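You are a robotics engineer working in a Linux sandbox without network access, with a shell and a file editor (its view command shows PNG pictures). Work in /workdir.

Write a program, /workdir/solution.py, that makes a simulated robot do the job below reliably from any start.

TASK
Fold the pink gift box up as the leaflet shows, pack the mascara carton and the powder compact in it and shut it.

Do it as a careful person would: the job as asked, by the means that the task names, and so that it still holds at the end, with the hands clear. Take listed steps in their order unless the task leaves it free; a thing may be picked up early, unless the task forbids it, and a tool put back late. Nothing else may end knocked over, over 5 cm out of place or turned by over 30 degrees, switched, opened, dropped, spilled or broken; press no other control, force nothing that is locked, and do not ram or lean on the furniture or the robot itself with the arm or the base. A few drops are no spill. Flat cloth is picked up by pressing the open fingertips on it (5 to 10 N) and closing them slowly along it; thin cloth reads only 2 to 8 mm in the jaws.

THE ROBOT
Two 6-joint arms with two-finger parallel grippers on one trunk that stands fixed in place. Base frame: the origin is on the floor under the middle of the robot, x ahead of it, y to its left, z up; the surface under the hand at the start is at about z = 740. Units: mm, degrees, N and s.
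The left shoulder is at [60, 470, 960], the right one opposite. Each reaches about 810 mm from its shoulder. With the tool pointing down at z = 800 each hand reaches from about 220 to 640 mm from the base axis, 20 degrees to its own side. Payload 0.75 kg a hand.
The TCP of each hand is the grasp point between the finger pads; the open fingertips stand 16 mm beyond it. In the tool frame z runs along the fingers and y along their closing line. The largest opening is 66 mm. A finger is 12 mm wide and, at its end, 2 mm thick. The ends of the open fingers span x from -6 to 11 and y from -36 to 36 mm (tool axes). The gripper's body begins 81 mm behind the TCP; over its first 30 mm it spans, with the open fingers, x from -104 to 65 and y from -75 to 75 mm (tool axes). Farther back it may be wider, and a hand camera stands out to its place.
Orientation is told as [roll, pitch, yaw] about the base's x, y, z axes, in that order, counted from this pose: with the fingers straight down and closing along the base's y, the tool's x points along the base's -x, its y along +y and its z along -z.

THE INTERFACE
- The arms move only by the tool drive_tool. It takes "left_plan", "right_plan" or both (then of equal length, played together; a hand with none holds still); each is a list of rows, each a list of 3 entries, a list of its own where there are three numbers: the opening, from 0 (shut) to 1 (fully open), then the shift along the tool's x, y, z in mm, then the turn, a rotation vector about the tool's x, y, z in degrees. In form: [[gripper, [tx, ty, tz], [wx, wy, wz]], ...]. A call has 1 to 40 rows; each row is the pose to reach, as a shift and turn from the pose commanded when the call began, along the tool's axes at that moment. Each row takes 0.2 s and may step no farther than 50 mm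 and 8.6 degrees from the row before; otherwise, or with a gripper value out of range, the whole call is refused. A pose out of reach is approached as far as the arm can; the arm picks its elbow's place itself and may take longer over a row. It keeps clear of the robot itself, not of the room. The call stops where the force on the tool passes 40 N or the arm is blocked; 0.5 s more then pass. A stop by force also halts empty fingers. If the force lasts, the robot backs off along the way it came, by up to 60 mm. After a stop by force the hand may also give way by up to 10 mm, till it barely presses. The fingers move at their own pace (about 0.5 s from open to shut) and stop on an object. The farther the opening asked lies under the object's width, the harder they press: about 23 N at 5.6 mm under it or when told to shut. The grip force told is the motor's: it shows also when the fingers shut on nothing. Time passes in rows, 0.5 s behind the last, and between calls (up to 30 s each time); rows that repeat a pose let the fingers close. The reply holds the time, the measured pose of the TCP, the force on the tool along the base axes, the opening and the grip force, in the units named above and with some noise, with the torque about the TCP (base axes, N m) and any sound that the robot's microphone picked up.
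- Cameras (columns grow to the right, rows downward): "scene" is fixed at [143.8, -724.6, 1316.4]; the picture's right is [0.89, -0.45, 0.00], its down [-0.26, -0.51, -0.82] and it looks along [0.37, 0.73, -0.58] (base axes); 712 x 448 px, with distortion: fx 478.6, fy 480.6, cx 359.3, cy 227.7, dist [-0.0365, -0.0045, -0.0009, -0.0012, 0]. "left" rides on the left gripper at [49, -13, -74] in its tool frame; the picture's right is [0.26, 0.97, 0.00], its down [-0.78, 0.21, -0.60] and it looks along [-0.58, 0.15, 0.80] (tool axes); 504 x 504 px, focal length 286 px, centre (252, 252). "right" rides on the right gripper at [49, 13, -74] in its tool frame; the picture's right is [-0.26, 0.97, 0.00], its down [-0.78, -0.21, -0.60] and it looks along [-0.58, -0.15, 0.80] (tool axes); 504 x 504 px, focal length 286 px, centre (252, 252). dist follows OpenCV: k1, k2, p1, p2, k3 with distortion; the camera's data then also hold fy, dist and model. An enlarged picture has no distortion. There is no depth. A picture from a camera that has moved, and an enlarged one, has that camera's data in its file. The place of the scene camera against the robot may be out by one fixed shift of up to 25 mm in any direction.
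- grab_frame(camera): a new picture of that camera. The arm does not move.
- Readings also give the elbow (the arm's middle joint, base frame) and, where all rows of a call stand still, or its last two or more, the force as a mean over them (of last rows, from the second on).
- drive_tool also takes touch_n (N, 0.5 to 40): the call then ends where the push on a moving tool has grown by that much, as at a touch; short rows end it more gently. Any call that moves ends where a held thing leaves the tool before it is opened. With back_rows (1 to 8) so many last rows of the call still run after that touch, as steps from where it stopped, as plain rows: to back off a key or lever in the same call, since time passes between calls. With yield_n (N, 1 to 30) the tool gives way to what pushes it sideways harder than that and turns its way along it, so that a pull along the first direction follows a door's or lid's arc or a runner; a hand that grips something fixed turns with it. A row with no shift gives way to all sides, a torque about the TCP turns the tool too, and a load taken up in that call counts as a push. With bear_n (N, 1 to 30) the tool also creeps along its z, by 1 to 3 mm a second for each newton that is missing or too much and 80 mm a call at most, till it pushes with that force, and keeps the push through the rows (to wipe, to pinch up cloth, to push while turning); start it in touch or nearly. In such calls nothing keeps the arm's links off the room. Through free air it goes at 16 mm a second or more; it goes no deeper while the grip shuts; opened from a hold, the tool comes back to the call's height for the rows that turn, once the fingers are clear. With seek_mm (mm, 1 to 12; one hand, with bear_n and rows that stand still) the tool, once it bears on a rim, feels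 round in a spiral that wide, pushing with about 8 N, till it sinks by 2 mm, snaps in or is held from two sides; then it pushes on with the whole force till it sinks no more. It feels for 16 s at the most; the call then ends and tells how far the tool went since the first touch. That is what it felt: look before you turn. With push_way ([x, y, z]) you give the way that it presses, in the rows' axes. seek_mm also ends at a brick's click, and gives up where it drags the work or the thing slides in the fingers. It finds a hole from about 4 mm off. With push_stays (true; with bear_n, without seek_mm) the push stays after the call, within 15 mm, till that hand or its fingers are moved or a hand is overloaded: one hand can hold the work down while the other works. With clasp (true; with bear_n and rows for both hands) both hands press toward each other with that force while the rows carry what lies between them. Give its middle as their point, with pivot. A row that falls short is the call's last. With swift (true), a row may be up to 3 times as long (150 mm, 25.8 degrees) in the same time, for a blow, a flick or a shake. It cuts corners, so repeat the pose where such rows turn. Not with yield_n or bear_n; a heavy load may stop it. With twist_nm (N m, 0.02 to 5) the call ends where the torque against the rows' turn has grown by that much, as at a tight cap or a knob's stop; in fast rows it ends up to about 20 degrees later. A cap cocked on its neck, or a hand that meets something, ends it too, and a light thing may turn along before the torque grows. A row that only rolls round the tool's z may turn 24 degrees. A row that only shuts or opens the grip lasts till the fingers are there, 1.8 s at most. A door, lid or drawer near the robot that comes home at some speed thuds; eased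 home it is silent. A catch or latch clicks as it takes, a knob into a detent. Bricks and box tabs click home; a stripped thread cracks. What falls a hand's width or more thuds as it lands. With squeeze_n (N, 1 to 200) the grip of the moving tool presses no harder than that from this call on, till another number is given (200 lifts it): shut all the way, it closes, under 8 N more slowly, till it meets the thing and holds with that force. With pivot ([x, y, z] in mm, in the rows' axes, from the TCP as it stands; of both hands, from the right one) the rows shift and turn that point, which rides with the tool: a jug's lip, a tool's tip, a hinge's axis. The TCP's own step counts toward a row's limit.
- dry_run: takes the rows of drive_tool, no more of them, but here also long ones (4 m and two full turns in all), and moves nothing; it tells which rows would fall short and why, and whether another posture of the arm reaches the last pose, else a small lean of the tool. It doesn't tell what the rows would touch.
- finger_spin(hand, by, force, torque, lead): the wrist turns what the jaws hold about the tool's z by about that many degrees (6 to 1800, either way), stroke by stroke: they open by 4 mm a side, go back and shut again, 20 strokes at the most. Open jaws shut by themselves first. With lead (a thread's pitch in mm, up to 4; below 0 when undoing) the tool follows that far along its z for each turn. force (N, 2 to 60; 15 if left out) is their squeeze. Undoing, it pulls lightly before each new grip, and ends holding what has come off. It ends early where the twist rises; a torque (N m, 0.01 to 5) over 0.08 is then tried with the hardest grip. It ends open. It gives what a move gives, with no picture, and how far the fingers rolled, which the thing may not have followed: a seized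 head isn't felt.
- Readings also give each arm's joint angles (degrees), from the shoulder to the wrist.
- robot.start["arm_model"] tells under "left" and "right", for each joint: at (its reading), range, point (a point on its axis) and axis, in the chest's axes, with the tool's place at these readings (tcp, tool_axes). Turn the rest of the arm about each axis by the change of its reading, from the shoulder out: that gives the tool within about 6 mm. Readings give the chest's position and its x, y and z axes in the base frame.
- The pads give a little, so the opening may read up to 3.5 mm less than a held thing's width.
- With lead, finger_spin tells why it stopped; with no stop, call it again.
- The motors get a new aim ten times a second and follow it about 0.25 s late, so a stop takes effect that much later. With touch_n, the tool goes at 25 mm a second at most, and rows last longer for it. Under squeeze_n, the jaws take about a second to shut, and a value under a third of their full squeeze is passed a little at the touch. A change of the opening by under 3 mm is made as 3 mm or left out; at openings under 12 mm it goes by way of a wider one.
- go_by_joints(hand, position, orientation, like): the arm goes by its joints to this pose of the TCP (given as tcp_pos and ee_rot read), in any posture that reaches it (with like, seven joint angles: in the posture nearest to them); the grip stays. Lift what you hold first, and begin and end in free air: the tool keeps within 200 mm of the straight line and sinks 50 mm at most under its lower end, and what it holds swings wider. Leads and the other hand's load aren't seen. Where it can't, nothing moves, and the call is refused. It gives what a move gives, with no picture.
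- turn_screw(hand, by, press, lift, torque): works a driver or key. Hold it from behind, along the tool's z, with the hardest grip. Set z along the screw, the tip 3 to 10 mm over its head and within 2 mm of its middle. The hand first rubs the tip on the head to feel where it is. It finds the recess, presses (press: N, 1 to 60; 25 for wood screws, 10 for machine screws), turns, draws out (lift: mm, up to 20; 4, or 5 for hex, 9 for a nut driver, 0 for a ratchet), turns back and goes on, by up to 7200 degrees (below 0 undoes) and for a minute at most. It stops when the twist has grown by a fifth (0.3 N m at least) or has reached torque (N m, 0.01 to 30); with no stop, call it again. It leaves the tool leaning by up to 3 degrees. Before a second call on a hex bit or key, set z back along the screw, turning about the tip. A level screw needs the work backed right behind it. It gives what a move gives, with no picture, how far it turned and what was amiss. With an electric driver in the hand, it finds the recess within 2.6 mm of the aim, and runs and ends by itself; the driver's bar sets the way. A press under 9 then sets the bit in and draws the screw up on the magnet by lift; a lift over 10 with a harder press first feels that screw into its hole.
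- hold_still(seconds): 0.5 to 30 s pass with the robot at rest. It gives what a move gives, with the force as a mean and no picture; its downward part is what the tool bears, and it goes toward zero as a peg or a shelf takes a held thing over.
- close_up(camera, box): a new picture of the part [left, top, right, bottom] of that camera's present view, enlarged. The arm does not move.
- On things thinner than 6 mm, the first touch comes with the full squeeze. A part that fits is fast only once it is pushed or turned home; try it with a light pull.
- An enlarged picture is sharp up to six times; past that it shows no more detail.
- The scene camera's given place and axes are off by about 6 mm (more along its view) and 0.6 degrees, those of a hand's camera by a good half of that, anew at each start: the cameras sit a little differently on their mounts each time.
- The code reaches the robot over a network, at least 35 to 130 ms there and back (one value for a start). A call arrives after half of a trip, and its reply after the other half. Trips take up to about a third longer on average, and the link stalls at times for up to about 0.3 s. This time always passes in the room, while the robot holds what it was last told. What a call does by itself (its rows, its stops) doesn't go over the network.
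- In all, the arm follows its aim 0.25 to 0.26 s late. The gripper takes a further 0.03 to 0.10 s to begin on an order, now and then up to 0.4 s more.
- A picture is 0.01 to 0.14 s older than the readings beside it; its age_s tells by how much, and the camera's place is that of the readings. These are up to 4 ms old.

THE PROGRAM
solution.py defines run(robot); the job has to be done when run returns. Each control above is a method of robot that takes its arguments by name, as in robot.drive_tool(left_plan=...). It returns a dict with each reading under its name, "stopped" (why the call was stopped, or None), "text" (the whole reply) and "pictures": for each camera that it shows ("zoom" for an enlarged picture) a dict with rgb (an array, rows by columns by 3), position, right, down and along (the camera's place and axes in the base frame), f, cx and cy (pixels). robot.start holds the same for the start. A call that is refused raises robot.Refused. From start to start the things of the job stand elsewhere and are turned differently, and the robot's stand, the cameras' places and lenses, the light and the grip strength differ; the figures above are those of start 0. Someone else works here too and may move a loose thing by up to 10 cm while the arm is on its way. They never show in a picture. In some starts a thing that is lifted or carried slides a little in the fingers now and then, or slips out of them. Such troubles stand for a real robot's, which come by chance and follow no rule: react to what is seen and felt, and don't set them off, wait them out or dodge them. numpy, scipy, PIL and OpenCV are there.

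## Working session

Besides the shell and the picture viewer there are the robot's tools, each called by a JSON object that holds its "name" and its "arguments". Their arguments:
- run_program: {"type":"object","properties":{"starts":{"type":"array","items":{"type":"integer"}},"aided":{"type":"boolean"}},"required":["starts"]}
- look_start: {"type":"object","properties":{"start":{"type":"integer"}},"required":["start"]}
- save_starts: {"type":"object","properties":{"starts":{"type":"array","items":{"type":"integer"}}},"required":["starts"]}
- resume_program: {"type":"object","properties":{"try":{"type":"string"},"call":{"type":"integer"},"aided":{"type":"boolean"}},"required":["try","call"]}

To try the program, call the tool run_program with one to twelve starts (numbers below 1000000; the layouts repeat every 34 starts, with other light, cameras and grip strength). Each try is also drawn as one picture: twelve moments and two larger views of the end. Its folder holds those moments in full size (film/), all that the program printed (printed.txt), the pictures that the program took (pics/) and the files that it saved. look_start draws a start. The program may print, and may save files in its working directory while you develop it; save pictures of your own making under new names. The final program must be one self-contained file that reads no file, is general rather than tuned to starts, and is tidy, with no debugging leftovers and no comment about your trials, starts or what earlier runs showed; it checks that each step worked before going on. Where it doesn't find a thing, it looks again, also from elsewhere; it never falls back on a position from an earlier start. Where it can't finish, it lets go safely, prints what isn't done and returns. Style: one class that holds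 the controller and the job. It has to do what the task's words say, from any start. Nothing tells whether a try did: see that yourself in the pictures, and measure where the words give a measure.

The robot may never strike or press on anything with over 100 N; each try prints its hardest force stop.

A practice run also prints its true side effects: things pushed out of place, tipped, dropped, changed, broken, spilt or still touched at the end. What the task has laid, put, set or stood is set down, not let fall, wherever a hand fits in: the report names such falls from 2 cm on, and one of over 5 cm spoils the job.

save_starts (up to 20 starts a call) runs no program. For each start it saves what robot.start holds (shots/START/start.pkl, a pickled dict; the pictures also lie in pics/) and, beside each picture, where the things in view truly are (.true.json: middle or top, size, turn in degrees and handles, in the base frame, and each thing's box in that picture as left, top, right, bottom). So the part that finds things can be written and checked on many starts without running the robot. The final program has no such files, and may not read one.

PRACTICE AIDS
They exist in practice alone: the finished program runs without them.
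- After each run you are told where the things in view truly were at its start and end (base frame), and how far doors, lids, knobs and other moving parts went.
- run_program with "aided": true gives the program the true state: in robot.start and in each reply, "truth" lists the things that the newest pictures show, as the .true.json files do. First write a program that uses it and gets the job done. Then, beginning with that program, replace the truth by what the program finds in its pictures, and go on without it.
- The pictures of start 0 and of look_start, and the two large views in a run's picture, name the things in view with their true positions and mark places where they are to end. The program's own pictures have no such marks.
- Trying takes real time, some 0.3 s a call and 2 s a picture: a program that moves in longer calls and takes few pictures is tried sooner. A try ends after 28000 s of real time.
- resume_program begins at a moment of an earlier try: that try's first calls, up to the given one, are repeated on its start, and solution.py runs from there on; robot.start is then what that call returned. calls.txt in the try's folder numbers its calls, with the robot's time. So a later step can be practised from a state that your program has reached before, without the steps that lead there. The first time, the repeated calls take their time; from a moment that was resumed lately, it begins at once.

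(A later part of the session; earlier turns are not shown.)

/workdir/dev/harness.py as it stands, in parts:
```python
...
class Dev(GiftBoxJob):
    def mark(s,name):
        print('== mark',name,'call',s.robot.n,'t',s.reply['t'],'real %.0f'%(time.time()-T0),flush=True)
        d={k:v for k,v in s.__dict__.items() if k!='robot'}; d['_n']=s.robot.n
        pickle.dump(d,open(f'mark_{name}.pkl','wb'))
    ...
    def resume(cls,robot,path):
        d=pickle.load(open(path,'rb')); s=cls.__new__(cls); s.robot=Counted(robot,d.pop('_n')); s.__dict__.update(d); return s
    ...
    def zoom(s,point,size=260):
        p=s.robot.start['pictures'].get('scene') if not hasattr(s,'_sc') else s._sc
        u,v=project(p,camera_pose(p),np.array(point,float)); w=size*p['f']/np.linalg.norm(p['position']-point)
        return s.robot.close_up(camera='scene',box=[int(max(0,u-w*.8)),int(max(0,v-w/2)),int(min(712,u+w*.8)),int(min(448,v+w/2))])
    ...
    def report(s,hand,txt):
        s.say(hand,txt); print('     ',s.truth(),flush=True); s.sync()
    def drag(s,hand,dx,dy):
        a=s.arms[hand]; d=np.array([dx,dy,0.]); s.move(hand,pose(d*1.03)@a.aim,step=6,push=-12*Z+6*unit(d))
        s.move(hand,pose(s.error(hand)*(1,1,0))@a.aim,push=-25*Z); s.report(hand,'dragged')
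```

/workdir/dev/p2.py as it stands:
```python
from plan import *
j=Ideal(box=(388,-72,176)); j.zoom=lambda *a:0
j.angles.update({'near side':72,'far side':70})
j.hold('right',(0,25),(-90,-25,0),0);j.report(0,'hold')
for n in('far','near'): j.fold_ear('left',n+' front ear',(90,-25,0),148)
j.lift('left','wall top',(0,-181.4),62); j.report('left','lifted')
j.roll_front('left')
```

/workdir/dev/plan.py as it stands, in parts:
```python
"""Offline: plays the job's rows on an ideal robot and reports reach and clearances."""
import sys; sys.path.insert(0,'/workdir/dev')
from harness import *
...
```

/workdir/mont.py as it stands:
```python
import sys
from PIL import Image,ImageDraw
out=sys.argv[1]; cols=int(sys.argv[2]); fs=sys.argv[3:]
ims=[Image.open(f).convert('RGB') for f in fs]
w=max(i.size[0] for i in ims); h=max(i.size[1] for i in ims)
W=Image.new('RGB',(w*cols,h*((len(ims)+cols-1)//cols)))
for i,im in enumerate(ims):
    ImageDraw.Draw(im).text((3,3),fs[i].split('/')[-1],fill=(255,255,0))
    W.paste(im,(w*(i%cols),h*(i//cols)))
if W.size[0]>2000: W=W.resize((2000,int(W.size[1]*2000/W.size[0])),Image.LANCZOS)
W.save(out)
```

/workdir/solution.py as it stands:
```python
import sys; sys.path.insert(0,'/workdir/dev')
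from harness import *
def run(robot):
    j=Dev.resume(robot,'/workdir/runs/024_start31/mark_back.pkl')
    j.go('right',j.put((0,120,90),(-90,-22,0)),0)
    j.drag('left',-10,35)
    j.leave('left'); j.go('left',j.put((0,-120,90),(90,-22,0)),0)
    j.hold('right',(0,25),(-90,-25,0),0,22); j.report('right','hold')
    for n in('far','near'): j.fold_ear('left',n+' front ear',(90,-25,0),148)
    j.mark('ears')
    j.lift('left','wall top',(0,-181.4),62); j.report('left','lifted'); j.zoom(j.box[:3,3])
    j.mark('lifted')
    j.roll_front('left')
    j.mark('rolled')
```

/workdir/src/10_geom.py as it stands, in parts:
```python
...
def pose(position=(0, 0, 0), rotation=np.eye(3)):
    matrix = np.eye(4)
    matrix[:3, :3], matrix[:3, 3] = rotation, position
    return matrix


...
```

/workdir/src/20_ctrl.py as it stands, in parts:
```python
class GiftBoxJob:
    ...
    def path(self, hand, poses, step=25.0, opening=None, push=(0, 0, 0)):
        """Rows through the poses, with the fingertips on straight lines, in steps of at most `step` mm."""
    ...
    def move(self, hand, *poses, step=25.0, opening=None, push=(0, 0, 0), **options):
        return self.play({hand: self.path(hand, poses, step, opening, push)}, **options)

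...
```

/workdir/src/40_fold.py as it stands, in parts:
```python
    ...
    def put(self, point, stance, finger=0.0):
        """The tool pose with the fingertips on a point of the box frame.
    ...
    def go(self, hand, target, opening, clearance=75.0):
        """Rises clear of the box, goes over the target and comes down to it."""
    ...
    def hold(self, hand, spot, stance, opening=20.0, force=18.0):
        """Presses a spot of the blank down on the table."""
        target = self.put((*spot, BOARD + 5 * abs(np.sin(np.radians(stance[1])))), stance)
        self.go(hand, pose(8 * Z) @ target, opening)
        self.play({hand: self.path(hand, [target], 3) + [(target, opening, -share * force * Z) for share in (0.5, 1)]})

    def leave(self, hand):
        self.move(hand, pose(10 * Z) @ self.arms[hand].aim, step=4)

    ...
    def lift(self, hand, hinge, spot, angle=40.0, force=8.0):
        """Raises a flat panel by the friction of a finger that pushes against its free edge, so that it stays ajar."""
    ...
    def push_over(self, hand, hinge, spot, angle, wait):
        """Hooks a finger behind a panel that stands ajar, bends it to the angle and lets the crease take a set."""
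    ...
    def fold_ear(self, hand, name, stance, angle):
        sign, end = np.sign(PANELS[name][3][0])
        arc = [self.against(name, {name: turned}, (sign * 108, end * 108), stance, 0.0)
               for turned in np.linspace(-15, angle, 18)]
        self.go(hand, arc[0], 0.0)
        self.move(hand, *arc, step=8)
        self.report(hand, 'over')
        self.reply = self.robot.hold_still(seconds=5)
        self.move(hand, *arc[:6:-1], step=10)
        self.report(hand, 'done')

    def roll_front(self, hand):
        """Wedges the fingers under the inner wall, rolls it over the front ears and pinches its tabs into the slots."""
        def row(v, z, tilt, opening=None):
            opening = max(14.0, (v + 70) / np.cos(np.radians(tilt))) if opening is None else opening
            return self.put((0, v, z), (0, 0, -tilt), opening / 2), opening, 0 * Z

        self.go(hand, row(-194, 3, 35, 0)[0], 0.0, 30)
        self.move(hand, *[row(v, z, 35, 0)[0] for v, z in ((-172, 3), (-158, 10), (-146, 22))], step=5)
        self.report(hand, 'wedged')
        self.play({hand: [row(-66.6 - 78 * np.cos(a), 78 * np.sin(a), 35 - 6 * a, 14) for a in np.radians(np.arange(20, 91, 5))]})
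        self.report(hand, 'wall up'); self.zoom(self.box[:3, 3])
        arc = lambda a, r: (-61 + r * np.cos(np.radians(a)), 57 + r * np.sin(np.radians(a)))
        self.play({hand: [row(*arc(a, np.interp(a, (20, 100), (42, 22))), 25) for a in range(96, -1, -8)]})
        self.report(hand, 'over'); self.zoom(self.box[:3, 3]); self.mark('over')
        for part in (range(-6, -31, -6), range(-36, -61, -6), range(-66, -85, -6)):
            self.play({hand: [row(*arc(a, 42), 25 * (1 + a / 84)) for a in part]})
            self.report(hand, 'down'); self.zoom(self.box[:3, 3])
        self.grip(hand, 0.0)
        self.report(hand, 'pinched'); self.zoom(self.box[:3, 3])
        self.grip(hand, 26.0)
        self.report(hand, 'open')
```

```bash
cd /workdir; python3 - <<'E'
s=open('src/40_fold.py').read()
s=s.replace("self.mark('over')\n","self.mark('over')\n        other = HANDS[hand == 'left']\n        self.move(other, pose(90 * Z) @ self.arms[other].aim, self.put((0, 150, 90), (-90, -25, 0)), step=12)\n")
open('src/40_fold.py','w').write(s)
E
sed -i "s/j.drag('left',-10,35)/j.drag('left',-12,60)/" solution.py
```

```text
(no output)
```

{"name": "resume_program", "arguments": {"try": "024_start31", "call": 173, "aided": true}}

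```text
start 31: the program ran to its end; ended at 337 s after 68 calls; force stops 0; side effects: giftbox inner is still touched; picture: runs/025_start31/film.png
truly, at the start (base frame, mm): pink gift box middle [386.0, -6.0, 741.0], turned -179.0 degrees; mascara carton middle [551.0, 197.0, 749.0], turned 11.0 degrees; pink gift box inside top [386.0, -8.0, 743.0], turned -179.0 degrees; powder compact middle [409.0, 224.0, 749.0], turned 161.0 degrees; pink gift box inner wall middle [383.0, 149.0, 741.0], turned to -0.0 degrees (shut 90.0, open 0.0); pink gift box wall top middle [383.0, 119.0, 741.0], turned to -0.0 degrees (shut 90.0, open 0.0); pink gift box front wall middle [384.0, 88.0, 741.0], turned to -0.0 degrees (shut 90.0, open 0.0); pink gift box back wall middle [388.0, -100.0, 741.0], turned to -0.0 degrees (shut 90.0, open 0.0); pink gift box right side middle [277.0, -8.0, 741.0], turned to -0.0 degrees (shut 90.0, open 0.0); pink gift box right back ear middle [279.0, -101.0, 741.0], turned to 0.0 degrees (shut 90.0, open 0.0); pink gift box right front ear middle [275.0, 84.0, 741.0], turned to -0.0 degrees (shut 90.0, open 0.0); pink gift box left front ear middle [493.0, 89.0, 741.0], turned to -0.0 degrees (shut 90.0, open 0.0); pink gift box lid middle [390.0, -189.0, 741.0], turned to -0.0 degrees (shut 90.0, open 0.0); pink gift box left side middle [495.0, -4.0, 741.0], turned to -0.0 degrees (shut 90.0, open 0.0); pink gift box left back ear middle [497.0, -96.0, 741.0], turned to 0.0 degrees (shut 90.0, open 0.0); pink gift box right lid wing middle [292.0, -194.0, 741.0], turned to 0.0 degrees (shut 90.0, open 0.0)
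truly, at the end (base frame, mm): pink gift box middle [397.0, -65.0, 741.0], turned 174.0 degrees; mascara carton middle [551.0, 197.0, 749.0], turned 11.0 degrees; pink gift box inside top [397.0, -67.0, 743.0], turned 174.0 degrees; powder compact middle [409.0, 224.0, 749.0], turned 161.0 degrees; pink gift box wall top middle [403.0, -7.0, 798.0], turned to 60.5 degrees (shut 90.0, open 0.0); pink gift box inner wall middle [400.0, -37.0, 800.0], turned to 20.9 degrees (shut 90.0, open 0.0); pink gift box front wall middle [404.0, -1.0, 769.0], turned to 95.6 degrees (shut 90.0, open 0.0); pink gift box left front ear middle [467.0, -30.0, 772.0], turned to 135.5 degrees (shut 90.0, open 0.0); pink gift box right front ear middle [337.0, -16.0, 772.0], turned to 135.2 degrees (shut 90.0, open 0.0); pink gift box left side middle [483.0, -74.0, 769.0], turned to 80.4 degrees (shut 90.0, open 0.0); pink gift box lid middle [378.0, -247.0, 742.0], turned to -0.0 degrees (shut 90.0, open 0.0); pink gift box back wall middle [387.0, -159.0, 742.0], turned to 0.0 degrees (shut 90.0, open 0.0); pink gift box right side middle [312.0, -56.0, 769.0], turned to 80.6 degrees (shut 90.0, open 0.0); pink gift box right back ear middle [333.0, -128.0, 773.0], turned to 78.4 degrees (shut 90.0, open 0.0); pink gift box left back ear middle [447.0, -140.0, 773.0], turned to 78.4 degrees (shut 90.0, open 0.0); pink gift box right lid wing middle [281.0, -240.0, 742.0], turned to 0.0 degrees (shut 90.0, open 0.0)
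truly, parts that move: pink gift box inner wall turns from 90 (shut) to 0 (open) degrees: -0 at the start, -0 to 37.3 on the way, 20.9 at the end; pink gift box wall top turns from 90 (shut) to 0 (open) degrees: -0 at the start, -0 to 60.5 on the way, 60.5 at the end; pink gift box front wall turns from 90 (shut) to 0 (open) degrees: -0 at the start, -0.1 to 96.5 on the way, 95.6 at the end; pink gift box back wall turns from 90 (shut) to 0 (open) degrees: -0 at the start, -0 to 0.1 on the way, 0 at the end; pink gift box right side turns from 90 (shut) to 0 (open) degrees: -0 at the start, -0 to 131.9 on the way, 80.6 at the end; pink gift box right back ear turns from 90 (shut) to 0 (open) degrees: 0 at the start, 0 to 135.9 on the way, 78.4 at the end; pink gift box right front ear turns from 90 (shut) to 0 (open) degrees: -0 at the start, -0 to 145.1 on the way, 135.2 at the end; pink gift box left front ear turns from 90 (shut) to 0 (open) degrees: -0 at the start, -0 to 146.3 on the way, 135.5 at the end
=78.8 lfe=85.4 ls=65.4 rbe=78.8 rs=72.4 box [389.0, -45.0, 741.0] 178.0 tilt 0
200 left over tip [ 61.3 -28.9  35.2] err [-1.8 -1.1  0.1] F [ 4.8 -7.8  2.5] w 0.0
      lbe=78.8 lfe=85.4 ls=65.4 rbe=78.8 rfe=145.1 rs=70.7 box [389.0, -45.0, 741.0] 178.0 tilt 0
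203 left done tip [  62.9 -101.1   33.7] err [-0.2 -0.6 -1.5] F [-5.3  6.4 -3.5] w 0.0
      lbe=78.8 lfe=85.4 ls=65.4 rbe=78.8 rfe=84.6 rs=70.1 box [389.0, -45.0, 741.0] 178.0 tilt 0
== mark ears call 204 t 294.8 real 181
   low [-0.1  0.6  0.7]
213 left lifted tip [   0.2 -158.8   28.8] err [ 0.2 -0.2  0.9] F [-5.2  6.8 -2.7] w 65.9
      iw=2.8 lbe=78.8 lfe=85.4 ls=65.4 rbe=78.8 rfe=84.6 rs=70.1 wt=9.1 box [389.0, -45.0, 741.0] 178.0 tilt 0
== mark lifted call 215 t 310.0 real 199
219 left wedged tip [ -11.5 -164.8   25.2] err [-11.5 -18.8   3.2] F [  8.4 -26.6  11.9] w 0.0
      iw=15.5 lbe=78.8 lfe=85.4 ls=65.4 rbe=78.8 rfe=84.6 rs=70.1 wt=22.4 box [392.0, -50.0, 741.0] 176.0 tilt 0
221 left wall up tip [ -2.3 -75.7  76.5] err [-2.3 -2.8  1.5] F [ 5.5 -7.7  3. ] w 14.0
      fw=62.1 iw=18.2 lbe=78.8 lfe=85.4 ls=65.4 rbe=78.8 rfe=84.6 rs=70.1 wt=53.6 box [392.0, -50.0, 741.0] 176.0 tilt 0
224 left over tip [ -2.5 -41.5  56.2] err [-2.5  3.  11.1] F [ 1.2 -3.5  9.7] w 57.3
      fw=96.2 iw=22.7 lbe=78.8 lfe=126.0 ls=73.7 rbe=78.8 rfe=121.3 rs=76.8 wt=48.8 box [392.0, -50.0, 741.0] 176.0 tilt 0
== mark over call 226 t 324.8 real 219
228 left down tip [ -3.5 -37.6  56.5] err [-3.5  9.7 27. ] F [ 10.8 -10.9  18.3] w 49.5
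      fw=95.4 iw=33.2 lbe=78.8 lfe=129.2 ls=76.6 rbe=78.7 rfe=123.9 rs=78.5 wt=46.7 box [393.0, -52.0, 741.0] 176.0 tilt 0
231 left down tip [ -6.3 -38.7  58.5] err [-6.3 16.3 39.7] F [ 9.  -9.1 22.8] w 33.9
      fw=96.3 iw=37.3 lbe=78.6 lfe=132.1 ls=78.1 rbe=78.6 rfe=132.9 rs=78.0 wt=44.4 box [395.0, -58.0, 741.0] 175.0 tilt 0
234 left down tip [ -7.2 -43.7  60.8] err [-7.2 19.9 45.5] F [ 8.3 -5.2 22.9] w 14.8
      fw=96.5 iw=26.1 lbe=78.5 lfe=134.4 ls=78.1 rbe=78.5 rfe=134.9 rs=77.9 wt=53.3 box [397.0, -62.0, 741.0] 174.0 tilt 0
237 left pinched tip [ -4.2 -48.3  60.9] err [-7.7 19.1 45.7] F [ 7.5 -5.1 22.6] w 0.0
      fw=93.7 iw=22.1 lbe=78.5 lfe=131.9 ls=78.1 rbe=78.4 rfe=131.9 rs=78.1 wt=59.3 box [397.0, -62.0, 741.0] 174.0 tilt 0
240 left open tip [ -4.4 -50.6  59.5] err [-7.9 16.7 44.3] F [ 8.7 -6.9 26.1] w 26.1
      fw=95.6 iw=20.9 lbe=78.4 lfe=135.5 ls=80.4 rbe=78.4 rfe=135.2 rs=80.6 wt=60.5 box [397.0, -65.0, 741.0] 174.0 tilt 0
== mark rolled call 241 t 337.4 real 237
```

```bash
cd /workdir; head -12 runs/025_start31/printed.txt; cd runs/025_start31/pics; ls *zoom.png; python3 /workdir/mont.py /workdir/pics/m.png 2 $(ls *zoom.png | head -4)
```

```text
178 left dragged tip [  13.7 -112.5    4.8] err [-0.1 -0.2 -0.9] F [-8.   4.3 27.7] w 19.5
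      ls=66.9 rs=72.4 box [390.0, -45.0, 741.0] 178.0 tilt 0
187 right hold tip [ 1.  24.7  4.8] err [ 1.  -0.3 -0.4] F [-5.2 -6.  22.4] w 0.0
      lbe=78.8 ls=66.9 rbe=78.8 rs=72.4 box [389.0, -45.0, 741.0] 178.0 tilt 0
192 left over tip [-66.6 -28.4  36.8] err [ 0.1 -0.7  0.2] F [ 9.4 -9.1  2.2] w 0.0
      lbe=78.8 lfe=145.9 ls=65.5 rbe=78.8 rs=72.4 box [389.0, -45.0, 741.0] 178.0 tilt 0
195 left done tip [ -66.9 -100.4   37.6] err [-0.2  0.6  1. ] F [ 7.5 -5.7  2.7] w 0.0
      lbe=78.8 lfe=85.4 ls=65.4 rbe=78.8 rs=72.4 box [389.0, -45.0, 741.0] 178.0 tilt 0
200 left over tip [ 61.3 -28.9  35.2] err [-1.8 -1.1  0.1] F [ 4.8 -7.8  2.5] w 0.0
      lbe=78.8 lfe=85.4 ls=65.4 rbe=78.8 rfe=145.1 rs=70.7 box [389.0, -45.0, 741.0] 178.0 tilt 0
203 left done tip [  62.9 -101.1   33.7] err [-0.2 -0.6 -1.5] F [-5.3  6.4 -3.5] w 0.0
      lbe=78.8 lfe=85.4 ls=65.4 rbe=78.8 rfe=84.6 rs=70.1 box [389.0, -45.0, 741.0] 178.0 tilt 0
251_zoom.png
259_zoom.png
262_zoom.png
266_zoom.png
269_zoom.png
272_zoom.png
275_zoom.png
```

View /workdir/pics/m.png

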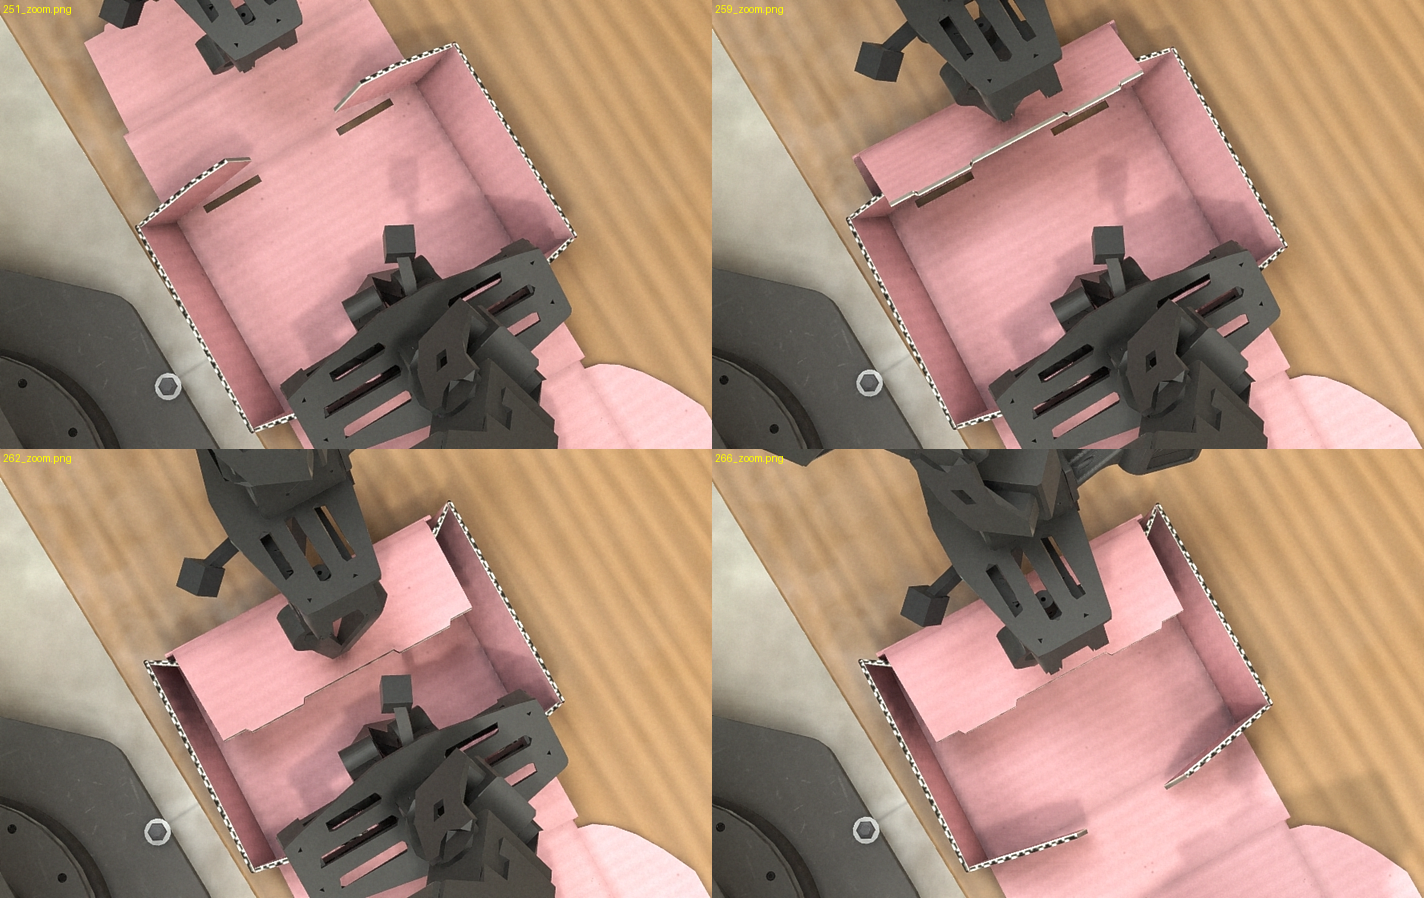

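```bash
cd /workdir; python3 - <<'E'
s=open('src/40_fold.py').read()
a=s.index("        self.go(hand, row(-194, 3, 35, 0)[0], 0.0, 30)"); b=s.index("        arc = lambda a, r")
s=s[:a]+'''        hook = lambda v, z, tilt: self.put((0, v, z), (0, 0, -tilt), -25)
        self.go(hand, hook(-186, 1.5, 38), 50.0, 30)
        self.move(hand, *[hook(v, z, 38) for v, z in ((-173, 1.5), (-167, 25), (-156, 45), (-140, 52))], step=6)
        self.report(hand, 'hooked')
        self.move(hand, *[hook(-66.6 - 46 * np.cos(np.radians(a)) - 1.5, 46 * np.sin(np.radians(a)), np.interp(a, (45, 92), (38, 28))) for a in range(45, 95, 7)], step=6)
        self.report(hand, 'wall up'); self.zoom(self.box[:3, 3])
        self.reply = self.robot.hold_still(seconds=4)
        self.move(hand, hook(-90, 42, 30), hook(-112, 32, 35), hook(-150, 60, 35), hook(-185, 100, 35), step=12)
        self.report(hand, 'let go'); self.mark('wall')
        self.move(hand, row(-175, 85, 45, 14)[0], row(-140, 35, 45, 14)[0], opening=14, step=15)
        self.move(hand, *[row(-66.6 - 48 * np.cos(np.radians(a)) - 3, 48 * np.sin(np.radians(a)), 45, 14)[0] for a in range(40, 91, 10)], row(-70, 72, 35, 14)[0], step=6)
        self.report(hand, 'up again'); self.zoom(self.box[:3, 3])
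'''+s[b:]
s=s.replace("(20, 100), (42, 22))), 25) for a in range(96, -1, -8)]","(10, 100), (42, 18))), np.interp(a, (30, 100), (25, 35))) for a in range(96, -1, -8)]")
s=s.replace("(sign * 108, end * 108), stance, 0.0)\n               for turned in np.linspace(-15, angle, 18)]","(sign * 98, end * 110), stance, 0.0)\n               for turned in np.linspace(self.angles[name] - 15, angle, 20)]")
open('src/40_fold.py','w').write(s)
E
cat > solution.py <<'E'
import sys; sys.path.insert(0,'/workdir/dev')
from harness import *
def run(robot):
    j=Dev.resume(robot,'/workdir/runs/023_start31/mark_a.pkl')
    j.push_over('right','far side',(-136.4,50),160,5); j.go('right',j.put((60,60,90),(-90,0,0)),66); j.zoom(j.box[:3,3]); j.mark('far')
    j.drag('left',12,30)
    j.lift('right','near side',(136.4,50)); j.report('right','lifted')
    j.push_over('right','near side',(136.4,50),152,5); j.mark('near')
    for n in('far','near'): j.fold_ear('right',n+' back ear',(-90,-22,0),140)
    j.mark('back')
    j.go('right',j.put((0,120,90),(-90,-22,0)),0); j.zoom(j.box[:3,3])
    j.drag('left',-8,35)
    j.leave('left'); j.go('left',j.put((0,-120,90),(90,-22,0)),0)
    j.hold('right',(0,25),(-90,-25,0),0,22); j.report('right','hold')
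    for n in('far','near'): j.fold_ear('left',n+' front ear',(90,-25,0),140)
    j.mark('ears')
    j.lift('left','wall top',(0,-181.4),62); j.report('left','lifted'); j.zoom(j.box[:3,3])
    j.mark('lifted')
    j.roll_front('left')
    j.mark('rolled')
E
cd dev; sed -i "s/box=(388,-72,176)/box=(388,-42,176)/; s/:72,/:88,/; s/:70}/:88}/" p2.py; python3 p2.py 2>&1 | grep -v low
```

```text
hold jstep=-6r reach=150r range=31r2 j5=30r hands=323[  75. -292.  274.] body z=51r platform=136r leaflet x=-432r
over jstep=-5l reach=40l range=14l2 j5=44l hands=19[-37. -11. 116.] body z=63l platform=158l leaflet x=-557l
done jstep=-3l reach=49l range=15l2 j5=44l hands=16[-41.  -7. 116.] body z=65l platform=184l leaflet x=-502l
over jstep=-5l reach=85l range=24l2 j5=24l hands=19[ 11. -11. 116.] body z=63l platform=42l leaflet x=-497l
done jstep=-2l reach=116l range=27l2 j5=30l hands=16[ 15.  -7. 116.] body z=65l platform=96l leaflet x=-408l
lifted jstep=-39l reach=50l range=28l2 j5=32l hands=70[-33. -53. 150.] body z=80l platform=98l leaflet x=-472l
hooked jstep=-7l reach=117l range=32l2 j5=37l hands=96[-33. -91. 123.] body z=37l platform=162l leaflet x=-483l
wall up jstep=-5l reach=95l range=28l2 j5=37l hands=25[-13. -23.  99.] body z=70l platform=165l leaflet x=-465l
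let go jstep=-6l reach=102l range=29l2 j5=37l hands=34[-13. -32.  98.] body z=78l platform=166l leaflet x=-463l
== wall 
up again jstep=-9l reach=131l range=30l2 j5=37l hands=76[  7. -71.  82.] body z=33l platform=166l leaflet x=-481l
over jstep=-3l reach=89l range=26l2 j5=40l hands=23[  6. -20.  99.] body z=90l platform=163l leaflet x=-457l
== over 
down jstep=-3l reach=69l range=22l2 j5=31r hands=15[-33. -12. 153.] body z=63r platform=136r leaflet x=-459l
down jstep=-2l reach=51l range=18l2 j5=53l hands=130[-33.   5. 143.] body z=90l platform=159l leaflet x=-460l
down jstep=-2l reach=37l range=14l2 j5=62l hands=128[-33.  10. 134.] body z=93l platform=159l leaflet x=-460l
pinched jstep=-0l reach=37l range=14l2 j5=69l hands=128[-33.  11. 131.] body z=93l platform=159l leaflet x=-459l
open jstep=-0l reach=37l range=14l2 j5=69l hands=128[-33.  11. 131.] body z=93l platform=159l leaflet x=-459l
```

{"name": "resume_program", "arguments": {"try": "023_start31", "call": 126, "aided": true}}

```text
start 31: the program crashed; ended at 269 s after 79 calls; force stops 1, the hardest at 42 N; side effects: giftbox right front ear is still touched; picture: runs/026_start31/film.png
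truly, at the start (base frame, mm): pink gift box middle [386.0, -6.0, 741.0], turned -179.0 degrees; mascara carton middle [551.0, 197.0, 749.0], turned 11.0 degrees; pink gift box inside top [386.0, -8.0, 743.0], turned -179.0 degrees; powder compact middle [409.0, 224.0, 749.0], turned 161.0 degrees; pink gift box inner wall middle [383.0, 149.0, 741.0], turned to -0.0 degrees (shut 90.0, open 0.0); pink gift box wall top middle [383.0, 119.0, 741.0], turned to -0.0 degrees (shut 90.0, open 0.0); pink gift box front wall middle [384.0, 88.0, 741.0], turned to -0.0 degrees (shut 90.0, open 0.0); pink gift box back wall middle [388.0, -100.0, 741.0], turned to -0.0 degrees (shut 90.0, open 0.0); pink gift box right side middle [277.0, -8.0, 741.0], turned to -0.0 degrees (shut 90.0, open 0.0); pink gift box right back ear middle [279.0, -101.0, 741.0], turned to 0.0 degrees (shut 90.0, open 0.0); pink gift box right front ear middle [275.0, 84.0, 741.0], turned to -0.0 degrees (shut 90.0, open 0.0); pink gift box left front ear middle [493.0, 89.0, 741.0], turned to -0.0 degrees (shut 90.0, open 0.0); pink gift box lid middle [390.0, -189.0, 741.0], turned to -0.0 degrees (shut 90.0, open 0.0); pink gift box left side middle [495.0, -4.0, 741.0], turned to -0.0 degrees (shut 90.0, open 0.0); pink gift box left back ear middle [497.0, -96.0, 741.0], turned to 0.0 degrees (shut 90.0, open 0.0); pink gift box right lid wing middle [292.0, -194.0, 741.0], turned to 0.0 degrees (shut 90.0, open 0.0)
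truly, at the end (base frame, mm): pink gift box middle [424.0, -55.0, 742.0], turned 176.0 degrees; mascara carton middle [551.0, 197.0, 749.0], turned 11.0 degrees; pink gift box inside top [424.0, -57.0, 743.0], turned 176.0 degrees; powder compact middle [409.0, 224.0, 749.0], turned 161.0 degrees; pink gift box right front ear middle [357.0, 42.0, 768.0], turned to 6.1 degrees (shut 90.0, open 0.0); pink gift box back wall middle [417.0, -149.0, 742.0], turned to -0.0 degrees (shut 90.0, open 0.0); pink gift box left back ear middle [478.0, -129.0, 775.0], turned to 78.1 degrees (shut 90.0, open 0.0); pink gift box right side middle [347.0, -49.0, 769.0], turned to 99.1 degrees (shut 90.0, open 0.0); pink gift box right back ear middle [342.0, -142.0, 768.0], turned to 3.4 degrees (shut 90.0, open 0.0); pink gift box front wall middle [431.0, 39.0, 742.0], turned to 0.0 degrees (shut 90.0, open 0.0); pink gift box left side middle [512.0, -62.0, 768.0], turned to 76.9 degrees (shut 90.0, open 0.0); pink gift box wall top middle [433.0, 70.0, 742.0], turned to 0.9 degrees (shut 90.0, open 0.0); pink gift box left front ear middle [488.0, 8.0, 775.0], turned to 80.7 degrees (shut 90.0, open 0.0); pink gift box inner wall middle [436.0, 100.0, 742.0], turned to 0.1 degrees (shut 90.0, open 0.0); pink gift box lid middle [410.0, -238.0, 741.0], turned to -0.0 degrees (shut 90.0, open 0.0); pink gift box right lid wing middle [313.0, -234.0, 742.0], turned to 0.2 degrees (shut 90.0, open 0.0)
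truly, parts that move: pink gift box inner wall turns from 90 (shut) to 0 (open) degrees: -0 at the start, -0 to 0.1 on the way, 0.1 at the end; pink gift box wall top turns from 90 (shut) to 0 (open) degrees: -0 at the start, -0 to 0.9 on the way, 0.9 at the end; pink gift box front wall turns from 90 (shut) to 0 (open) degrees: -0 at the start, -0 to 0.9 on the way, 0 at the end; pink gift box back wall turns from 90 (shut) to 0 (open) degrees: -0 at the start, -0 to -0 on the way, -0 at the end; pink gift box right side turns from 90 (shut) to 0 (open) degrees: -0 at the start, -0 to 144.3 on the way, 99.1 at the end; pink gift box right back ear turns from 90 (shut) to 0 (open) degrees: 0 at the start, -22 to 5.2 on the way, 3.4 at the end; pink gift box right front ear turns from 90 (shut) to 0 (open) degrees: -0 at the start, -22.1 to 6.1 on the way, 6.1 at the end; pink gift box left front ear turns from 90 (shut) to 0 (open) degrees: -0 at the start, -16.4 to 138.9 on the way, 80.7 at the end
0
      fw=0.9 lbe=134.9 lfe=-3.7 ls=78.5 rbe=-8.1 rfe=-8.1 rs=83.7 box [396.0, -74.0, 741.0] 179.0 tilt 0
168 right done tip [-65.5 111.   20.7] err [0.4 2.  0.4] F [7.4 2.4 1.9] w 0.0
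      fw=0.9 lbe=78.4 lfe=-3.7 ls=76.8 rbe=-8.1 rfe=-8.1 rs=83.7 box [395.0, -74.0, 741.0] 179.0 tilt 0
173 right over tip [47.1 33.4 22.3] err [0.4 0.2 0.4] F [5.7 6.4 3.8] w 0.0
      fw=0.9 lbe=78.3 lfe=-3.7 ls=76.8 rbe=0.6 rfe=-8.1 rs=127.5 box [412.0, -64.0, 741.0] -175.0 tilt 0
176 right done tip [ 95.9 111.2  19.8] err [-1.1  0.3  0.2] F [-5.6 -2.9 -5.4] w 0.0
      fw=0.9 lbe=78.3 lfe=-3.7 ls=76.8 rbe=5.2 rfe=-8.1 rs=84.1 box [412.0, -64.0, 741.0] -175.0 tilt 0
== mark back call 177 t 223.5 real 107
183 left dragged tip [ 15.6 -78.6   4.5] err [-0.1 -0.3 -1.2] F [-4.3  1.4 34.4] w 19.5
      fw=0.7 lbe=78.2 lfe=-3.7 ls=76.8 rbe=5.1 rfe=-8.1 rs=83.4 box [397.0, -37.0, 741.0] -174.0 tilt 0
192 right hold tip [ 0.8 25.5  4.7] err [ 0.8  0.5 -0.4] F [-5.7 -3.7 22.2] w 0.0
      fw=0.6 lbe=78.2 lfe=-3.7 ls=76.8 rbe=5.1 rfe=-8.1 rs=83.4 box [396.0, -37.0, 741.0] -174.0 tilt 0
197 left over tip [-51.7 -32.3  26.7] err [ 0.4 -1.4  1.3] F [ 6.5 -9.2  2.2] w 0.0
      fw=0.6 lbe=78.2 lfe=138.8 ls=77.1 rbe=5.1 rfe=-8.1 rs=83.4 box [396.0, -37.0, 741.0] -174.0 tilt 0
200 left done tip [ -67.8 -109.5   23.2] err [-0.8 -1.   1.3] F [ 7.3 -5.1  1.7] w 0.0
      fw=0.6 lbe=78.2 lfe=80.8 ls=76.9 rbe=5.1 rfe=-8.1 rs=83.4 box [396.0, -37.0, 741.0] -174.0 tilt 0
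STOP 205 stopped in row 26 (left hand): the force on the tool passed its limit at 42 N (the readings are from after the stop); the commanded pose is now the measured one
Traceback (most recent call last):
  File "solution.py", line 15, in run
    for n in('far','near'): j.fold_ear('left',n+' front ear',(90,-25,0),140)
                            ~~~~~~~~~~^^^^^^^^^^^^^^^^^^^^^^^^^^^^^^^^^^^^^^
  File "job", line 603, in fold_ear
  File "job", line 322, in move
  File "/workdir/dev/harness.py", line 29, in play
    ok=super().play(paths,**o)
  File "job", line 285, in play
  File "/workdir/dev/harness.py", line 15, in f
    if r.get('stopped'): print('STOP',s.n,r['stopped']); assert 'force' not in r['stopped']
                                                                ^^^^^^^^^^^^^^^^^^^^^^^^^^^
AssertionError
```

```bash
cd /workdir; cat runs/026_start31/printed.txt | head -32
```

```text
131 right over tip [-17.1  48.3  33.7] err [-8.8 -1.7 10.1] F [-6.3 -2.7 12.1] w 65.9
      lbe=-9.0 lfe=-9.1 ls=140.0 box [382.0, -106.0, 741.0] 179.0 tilt 0
134 right done tip [-44.4  50.4  50.8] err [-0.6  0.4  0.1] F [7.4 6.4 1.1] w 65.9
      lbe=-3.7 lfe=-3.7 ls=98.5 box [382.0, -106.0, 741.0] 179.0 tilt 0
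== mark far call 139 t 152.2 real 25
141 left dragged tip [-14.5 -81.4   4.7] err [-0.2 -0.5 -1. ] F [-5.5  5.1 26.1] w 19.5
      lbe=-3.7 lfe=-3.7 ls=82.2 box [396.0, -75.0, 741.0] 179.0 tilt 0
   low [-0.1  1.5 -1.1]
151 right lifted tip [113.4  50.1  27.9] err [-0.1  0.1 -0. ] F [-1.5 -1.5  2.7] w 65.9
      lbe=-3.7 lfe=-3.7 ls=82.2 rs=13.9 box [396.0, -74.0, 741.0] 179.0 tilt 0
157 right over tip [15.5 49.  33.7] err [ 4.5 -1.   4.5] F [12.  11.  11.3] w 65.9
      lbe=-3.7 lfe=-3.7 ls=82.2 rbe=-13.7 rfe=-13.7 rs=142.1 box [396.0, -74.0, 741.0] 179.0 tilt 0
160 right done tip [48.8 50.  50.7] err [ 0.4  0.  -0.4] F [-5.3 -6.6 -2.7] w 65.9
      lbe=-3.7 lfe=-3.7 ls=82.2 rbe=-8.1 rfe=-8.1 rs=91.2 box [396.0, -74.0, 741.0] 179.0 tilt 0
== mark near call 161 t 184.0 real 62
165 right over tip [-47.9  34.8  22.7] err [-0.2  2.1 -0.1] F [6.5 5.8 2.3] w 0.0
      fw=0.9 lbe=134.9 lfe=-3.7 ls=78.5 rbe=-8.1 rfe=-8.1 rs=83.7 box [396.0, -74.0, 741.0] 179.0 tilt 0
168 right done tip [-65.5 111.   20.7] err [0.4 2.  0.4] F [7.4 2.4 1.9] w 0.0
      fw=0.9 lbe=78.4 lfe=-3.7 ls=76.8 rbe=-8.1 rfe=-8.1 rs=83.7 box [395.0, -74.0, 741.0] 179.0 tilt 0
173 right over tip [47.1 33.4 22.3] err [0.4 0.2 0.4] F [5.7 6.4 3.8] w 0.0
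      fw=0.9 lbe=78.3 lfe=-3.7 ls=76.8 rbe=0.6 rfe=-8.1 rs=127.5 box [412.0, -64.0, 741.0] -175.0 tilt 0
176 right done tip [ 95.9 111.2  19.8] err [-1.1  0.3  0.2] F [-5.6 -2.9 -5.4] w 0.0
      fw=0.9 lbe=78.3 lfe=-3.7 ls=76.8 rbe=5.2 rfe=-8.1 rs=84.1 box [412.0, -64.0, 741.0] -175.0 tilt 0
== mark back call 177 t 223.5 real 107
183 left dragged tip [ 15.6 -78.6   4.5] err [-0.1 -0.3 -1.2] F [-4.3  1.4 34.4] w 19.5
      fw=0.7 lbe=78.2 lfe=-3.7 ls=76.8 rbe=5.1 rfe=-8.1 rs=83.4 box [397.0, -37.0, 741.0] -174.0 tilt 0
192 right hold tip [ 0.8 25.5  4.7] err [ 0.8  0.5 -0.4] F [-5.7 -3.7 22.2] w 0.0
      fw=0.6 lbe=78.2 lfe=-3.7 ls=76.8 rbe=5.1 rfe=-8.1 rs=83.4 box [396.0, -37.0, 741.0] -174.0 tilt 0
197 left over tip [-51.7 -32.3  26.7] err [ 0.4 -1.4  1.3] F [ 6.5 -9.2  2.2] w 0.0
      fw=0.6 lbe=78.2 lfe=138.8 ls=77.1 rbe=5.1 rfe=-8.1 rs=83.4 box [396.0, -37.0, 741.0] -174.0 tilt 0
200 left done tip [ -67.8 -109.5   23.2] err [-0.8 -1.   1.3] F [ 7.3 -5.1  1.7] w 0.0
      fw=0.6 lbe=78.2 lfe=80.8 ls=76.9 rbe=5.1 rfe=-8.1 rs=83.4 box [396.0, -37.0, 741.0] -174.0 tilt 0
```

```bash
cd /workdir; cat > solution.py <<'E'
import sys; sys.path.insert(0,'/workdir/dev')
from harness import *
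def run(robot):
    j=Dev.resume(robot,'/workdir/runs/025_start31/mark_lifted.pkl')
    j.roll_front('left')
    j.mark('rolled')
E
```

```text
(no output)
```

{"name": "resume_program", "arguments": {"try": "025_start31", "call": 215, "aided": true}}

```text
start 31: the program ran to its end; ended at 353 s after 33 calls; force stops 0; side effects: none; picture: runs/027_start31/film.png
truly, at the start (base frame, mm): pink gift box middle [386.0, -6.0, 741.0], turned -179.0 degrees; mascara carton middle [551.0, 197.0, 749.0], turned 11.0 degrees; pink gift box inside top [386.0, -8.0, 743.0], turned -179.0 degrees; powder compact middle [409.0, 224.0, 749.0], turned 161.0 degrees; pink gift box inner wall middle [383.0, 149.0, 741.0], turned to -0.0 degrees (shut 90.0, open 0.0); pink gift box wall top middle [383.0, 119.0, 741.0], turned to -0.0 degrees (shut 90.0, open 0.0); pink gift box front wall middle [384.0, 88.0, 741.0], turned to -0.0 degrees (shut 90.0, open 0.0); pink gift box back wall middle [388.0, -100.0, 741.0], turned to -0.0 degrees (shut 90.0, open 0.0); pink gift box right side middle [277.0, -8.0, 741.0], turned to -0.0 degrees (shut 90.0, open 0.0); pink gift box right back ear middle [279.0, -101.0, 741.0], turned to 0.0 degrees (shut 90.0, open 0.0); pink gift box right front ear middle [275.0, 84.0, 741.0], turned to -0.0 degrees (shut 90.0, open 0.0); pink gift box left front ear middle [493.0, 89.0, 741.0], turned to -0.0 degrees (shut 90.0, open 0.0); pink gift box lid middle [390.0, -189.0, 741.0], turned to -0.0 degrees (shut 90.0, open 0.0); pink gift box left side middle [495.0, -4.0, 741.0], turned to -0.0 degrees (shut 90.0, open 0.0); pink gift box left back ear middle [497.0, -96.0, 741.0], turned to 0.0 degrees (shut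 90.0, open 0.0); pink gift box right lid wing middle [292.0, -194.0, 741.0], turned to 0.0 degrees (shut 90.0, open 0.0)
truly, at the end (base frame, mm): pink gift box middle [389.0, -44.0, 742.0], turned 178.0 degrees; mascara carton middle [551.0, 197.0, 749.0], turned 11.0 degrees; pink gift box inside top [389.0, -45.0, 743.0], turned 178.0 degrees; powder compact middle [409.0, 224.0, 749.0], turned 161.0 degrees; pink gift box wall top middle [391.0, 28.0, 793.0], turned to 145.6 degrees (shut 90.0, open 0.0); pink gift box front wall middle [391.0, 27.0, 769.0], turned to 81.8 degrees (shut 90.0, open 0.0); pink gift box inner wall middle [390.0, 11.0, 768.0], turned to 9.5 degrees (shut 90.0, open 0.0); pink gift box left front ear middle [476.0, -11.0, 770.0], turned to 163.4 degrees (shut 90.0, open 0.0); pink gift box right front ear middle [303.0, -6.0, 770.0], turned to 163.4 degrees (shut 90.0, open 0.0); pink gift box lid middle [383.0, -227.0, 741.0], turned to 0.1 degrees (shut 90.0, open 0.0); pink gift box left side middle [483.0, -47.0, 766.0], turned to 62.5 degrees (shut 90.0, open 0.0); pink gift box right side middle [294.0, -41.0, 766.0], turned to 62.6 degrees (shut 90.0, open 0.0); pink gift box back wall middle [386.0, -138.0, 742.0], turned to -0.1 degrees (shut 90.0, open 0.0); pink gift box right back ear middle [318.0, -111.0, 779.0], turned to 78.4 degrees (shut 90.0, open 0.0); pink gift box left back ear middle [455.0, -115.0, 779.0], turned to 78.5 degrees (shut 90.0, open 0.0); pink gift box right lid wing middle [286.0, -227.0, 742.0], turned to 0.0 degrees (shut 90.0, open 0.0)
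truly, parts that move: pink gift box inner wall turns from 90 (shut) to 0 (open) degrees: -0 at the start, -0 to 18.4 on the way, 9.5 at the end; pink gift box wall top turns from 90 (shut) to 0 (open) degrees: -0 at the start, -0 to 151.9 on the way, 145.6 at the end; pink gift box front wall turns from 90 (shut) to 0 (open) degrees: -0 at the start, -0 to 107.2 on the way, 81.8 at the end; pink gift box back wall turns from 90 (shut) to 0 (open) degrees: -0 at the start, -0.1 to 2 on the way, -0.1 at the end; pink gift box right side turns from 90 (shut) to 0 (open) degrees: -0 at the start, -0 to 72.4 on the way, 62.6 at the end; pink gift box right back ear turns from 90 (shut) to 0 (open) degrees: 0 at the start, 0 to 79 on the way, 78.4 at the end; pink gift box right front ear turns from 90 (shut) to 0 (open) degrees: -0 at the start, -0 to 171.9 on the way, 163.4 at the end; pink gift box left front ear turns from 90 (shut) to 0 (open) degrees: -0 at the start, -0 to 171.9 on the way, 163.4 at the end
219 left hooked tip [  -0.1 -123.    64.4] err [-0.1 -2.7 -3. ] F [ 6.1 -7.4  1.2] w 50.3
      fw=18.3 iw=12.4 lbe=78.8 lfe=85.4 ls=65.4 rbe=78.8 rfe=84.6 rs=70.1 wt=24.6 box [389.0, -45.0, 741.0] 178.0 tilt 0
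221 left wall up tip [ -2.6 -47.1  57.6] err [-2.6 -4.3 -0. ] F [ 6.2 -9.4  2. ] w 50.3
      fw=87.6 iw=5.3 lbe=78.8 lfe=89.2 ls=65.4 rbe=78.8 rfe=88.7 rs=70.1 wt=12.0 box [389.0, -45.0, 741.0] 178.0 tilt 0
225 left let go tip [   0.2 -165.1  113.6] err [ 0.2 -0.6 -0.7] F [-6.1  4.9 -2.8] w 49.9
      fw=47.6 iw=5.2 lbe=78.8 lfe=85.4 ls=65.4 rbe=78.8 rfe=84.6 rs=70.1 wt=11.6 box [389.0, -45.0, 741.0] 178.0 tilt 0
== mark wall call 226 t 329.6 real 105
228 left up again tip [  0.2 -77.6  66.7] err [ 0.2 -1.8 -1.2] F [ 0.3 -1.6 -4.1] w 14.0
      fw=84.7 iw=5.2 lbe=78.8 lfe=87.1 ls=65.4 rbe=78.8 rfe=87.5 rs=70.1 wt=11.6 box [389.0, -45.0, 741.0] 178.0 tilt 0
231 left over tip [ -2.7 -42.4  54.7] err [-2.7  2.1  9.6] F [ 1.1 -2.1  7.7] w 55.8
      fw=104.8 iw=16.5 lbe=78.8 lfe=141.0 ls=67.4 rbe=78.8 rfe=144.0 rs=67.8 wt=43.2 box [389.0, -45.0, 741.0] 178.0 tilt 0
== mark over call 233 t 339.8 real 119
235 left down tip [ -1.4 -42.7  37.7] err [-1.4  4.6  8.3] F [ 6.1 -5.7  4.7] w 47.6
      fw=107.2 iw=16.3 lbe=78.7 lfe=160.8 ls=64.1 rbe=78.7 rfe=161.6 rs=65.5 wt=75.8 box [388.0, -40.0, 741.0] 178.0 tilt 0
STOP 238 stopped in row 5 (left hand): the held thing left the tool; the commanded pose is now the measured one
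238 left down tip [ -0.5 -49.6  27.5] err [-0.5  5.4  8.7] F [ 1.9 -3.   0.4] w 30.8
      fw=105.3 iw=11.5 lbe=78.6 lfe=171.9 ls=62.6 rbe=78.6 rfe=171.9 rs=62.6 wt=117.5 box [387.0, -36.0, 742.0] 178.0 tilt 0
241 left down tip [ -2.6 -54.7  34.6] err [-2.6  8.9 19.4] F [ 6.4 -8.2  3. ] w 16.4
      bw=2.0 fw=82.7 iw=7.9 lbe=78.5 lfe=163.7 ls=62.5 rbe=78.4 rfe=163.7 rs=62.6 wt=146.7 box [389.0, -44.0, 744.0] 178.0 tilt 2
244 left pinched tip [ -0.5 -63.   34.6] err [-2.8  8.5 19.4] F [ 5.5 -7.4  4. ] w 15.6
      bw=2.0 fw=82.2 iw=2.4 lbe=78.5 lfe=163.5 ls=62.5 rbe=78.4 rfe=163.5 rs=62.6 wt=151.9 box [389.0, -44.0, 744.0] 178.0 tilt 2
247 left open tip [ -0.7 -64.   33.5] err [-3.   7.5 18.3] F [ 1.2 -1.9  2.2] w 25.4
      fw=81.8 iw=9.5 lbe=78.5 lfe=163.4 ls=62.5 rbe=78.4 rfe=163.4 rs=62.6 wt=145.6 box [389.0, -44.0, 742.0] 178.0 tilt 0
== mark rolled call 248 t 352.7 real 140
```

```bash
cd /workdir; cd runs/027_start31/pics; python3 /workdir/mont.py /workdir/pics/m.png 2 $(ls *zoom.png | tail -7 | head -6)
```

```text
(no output)
```

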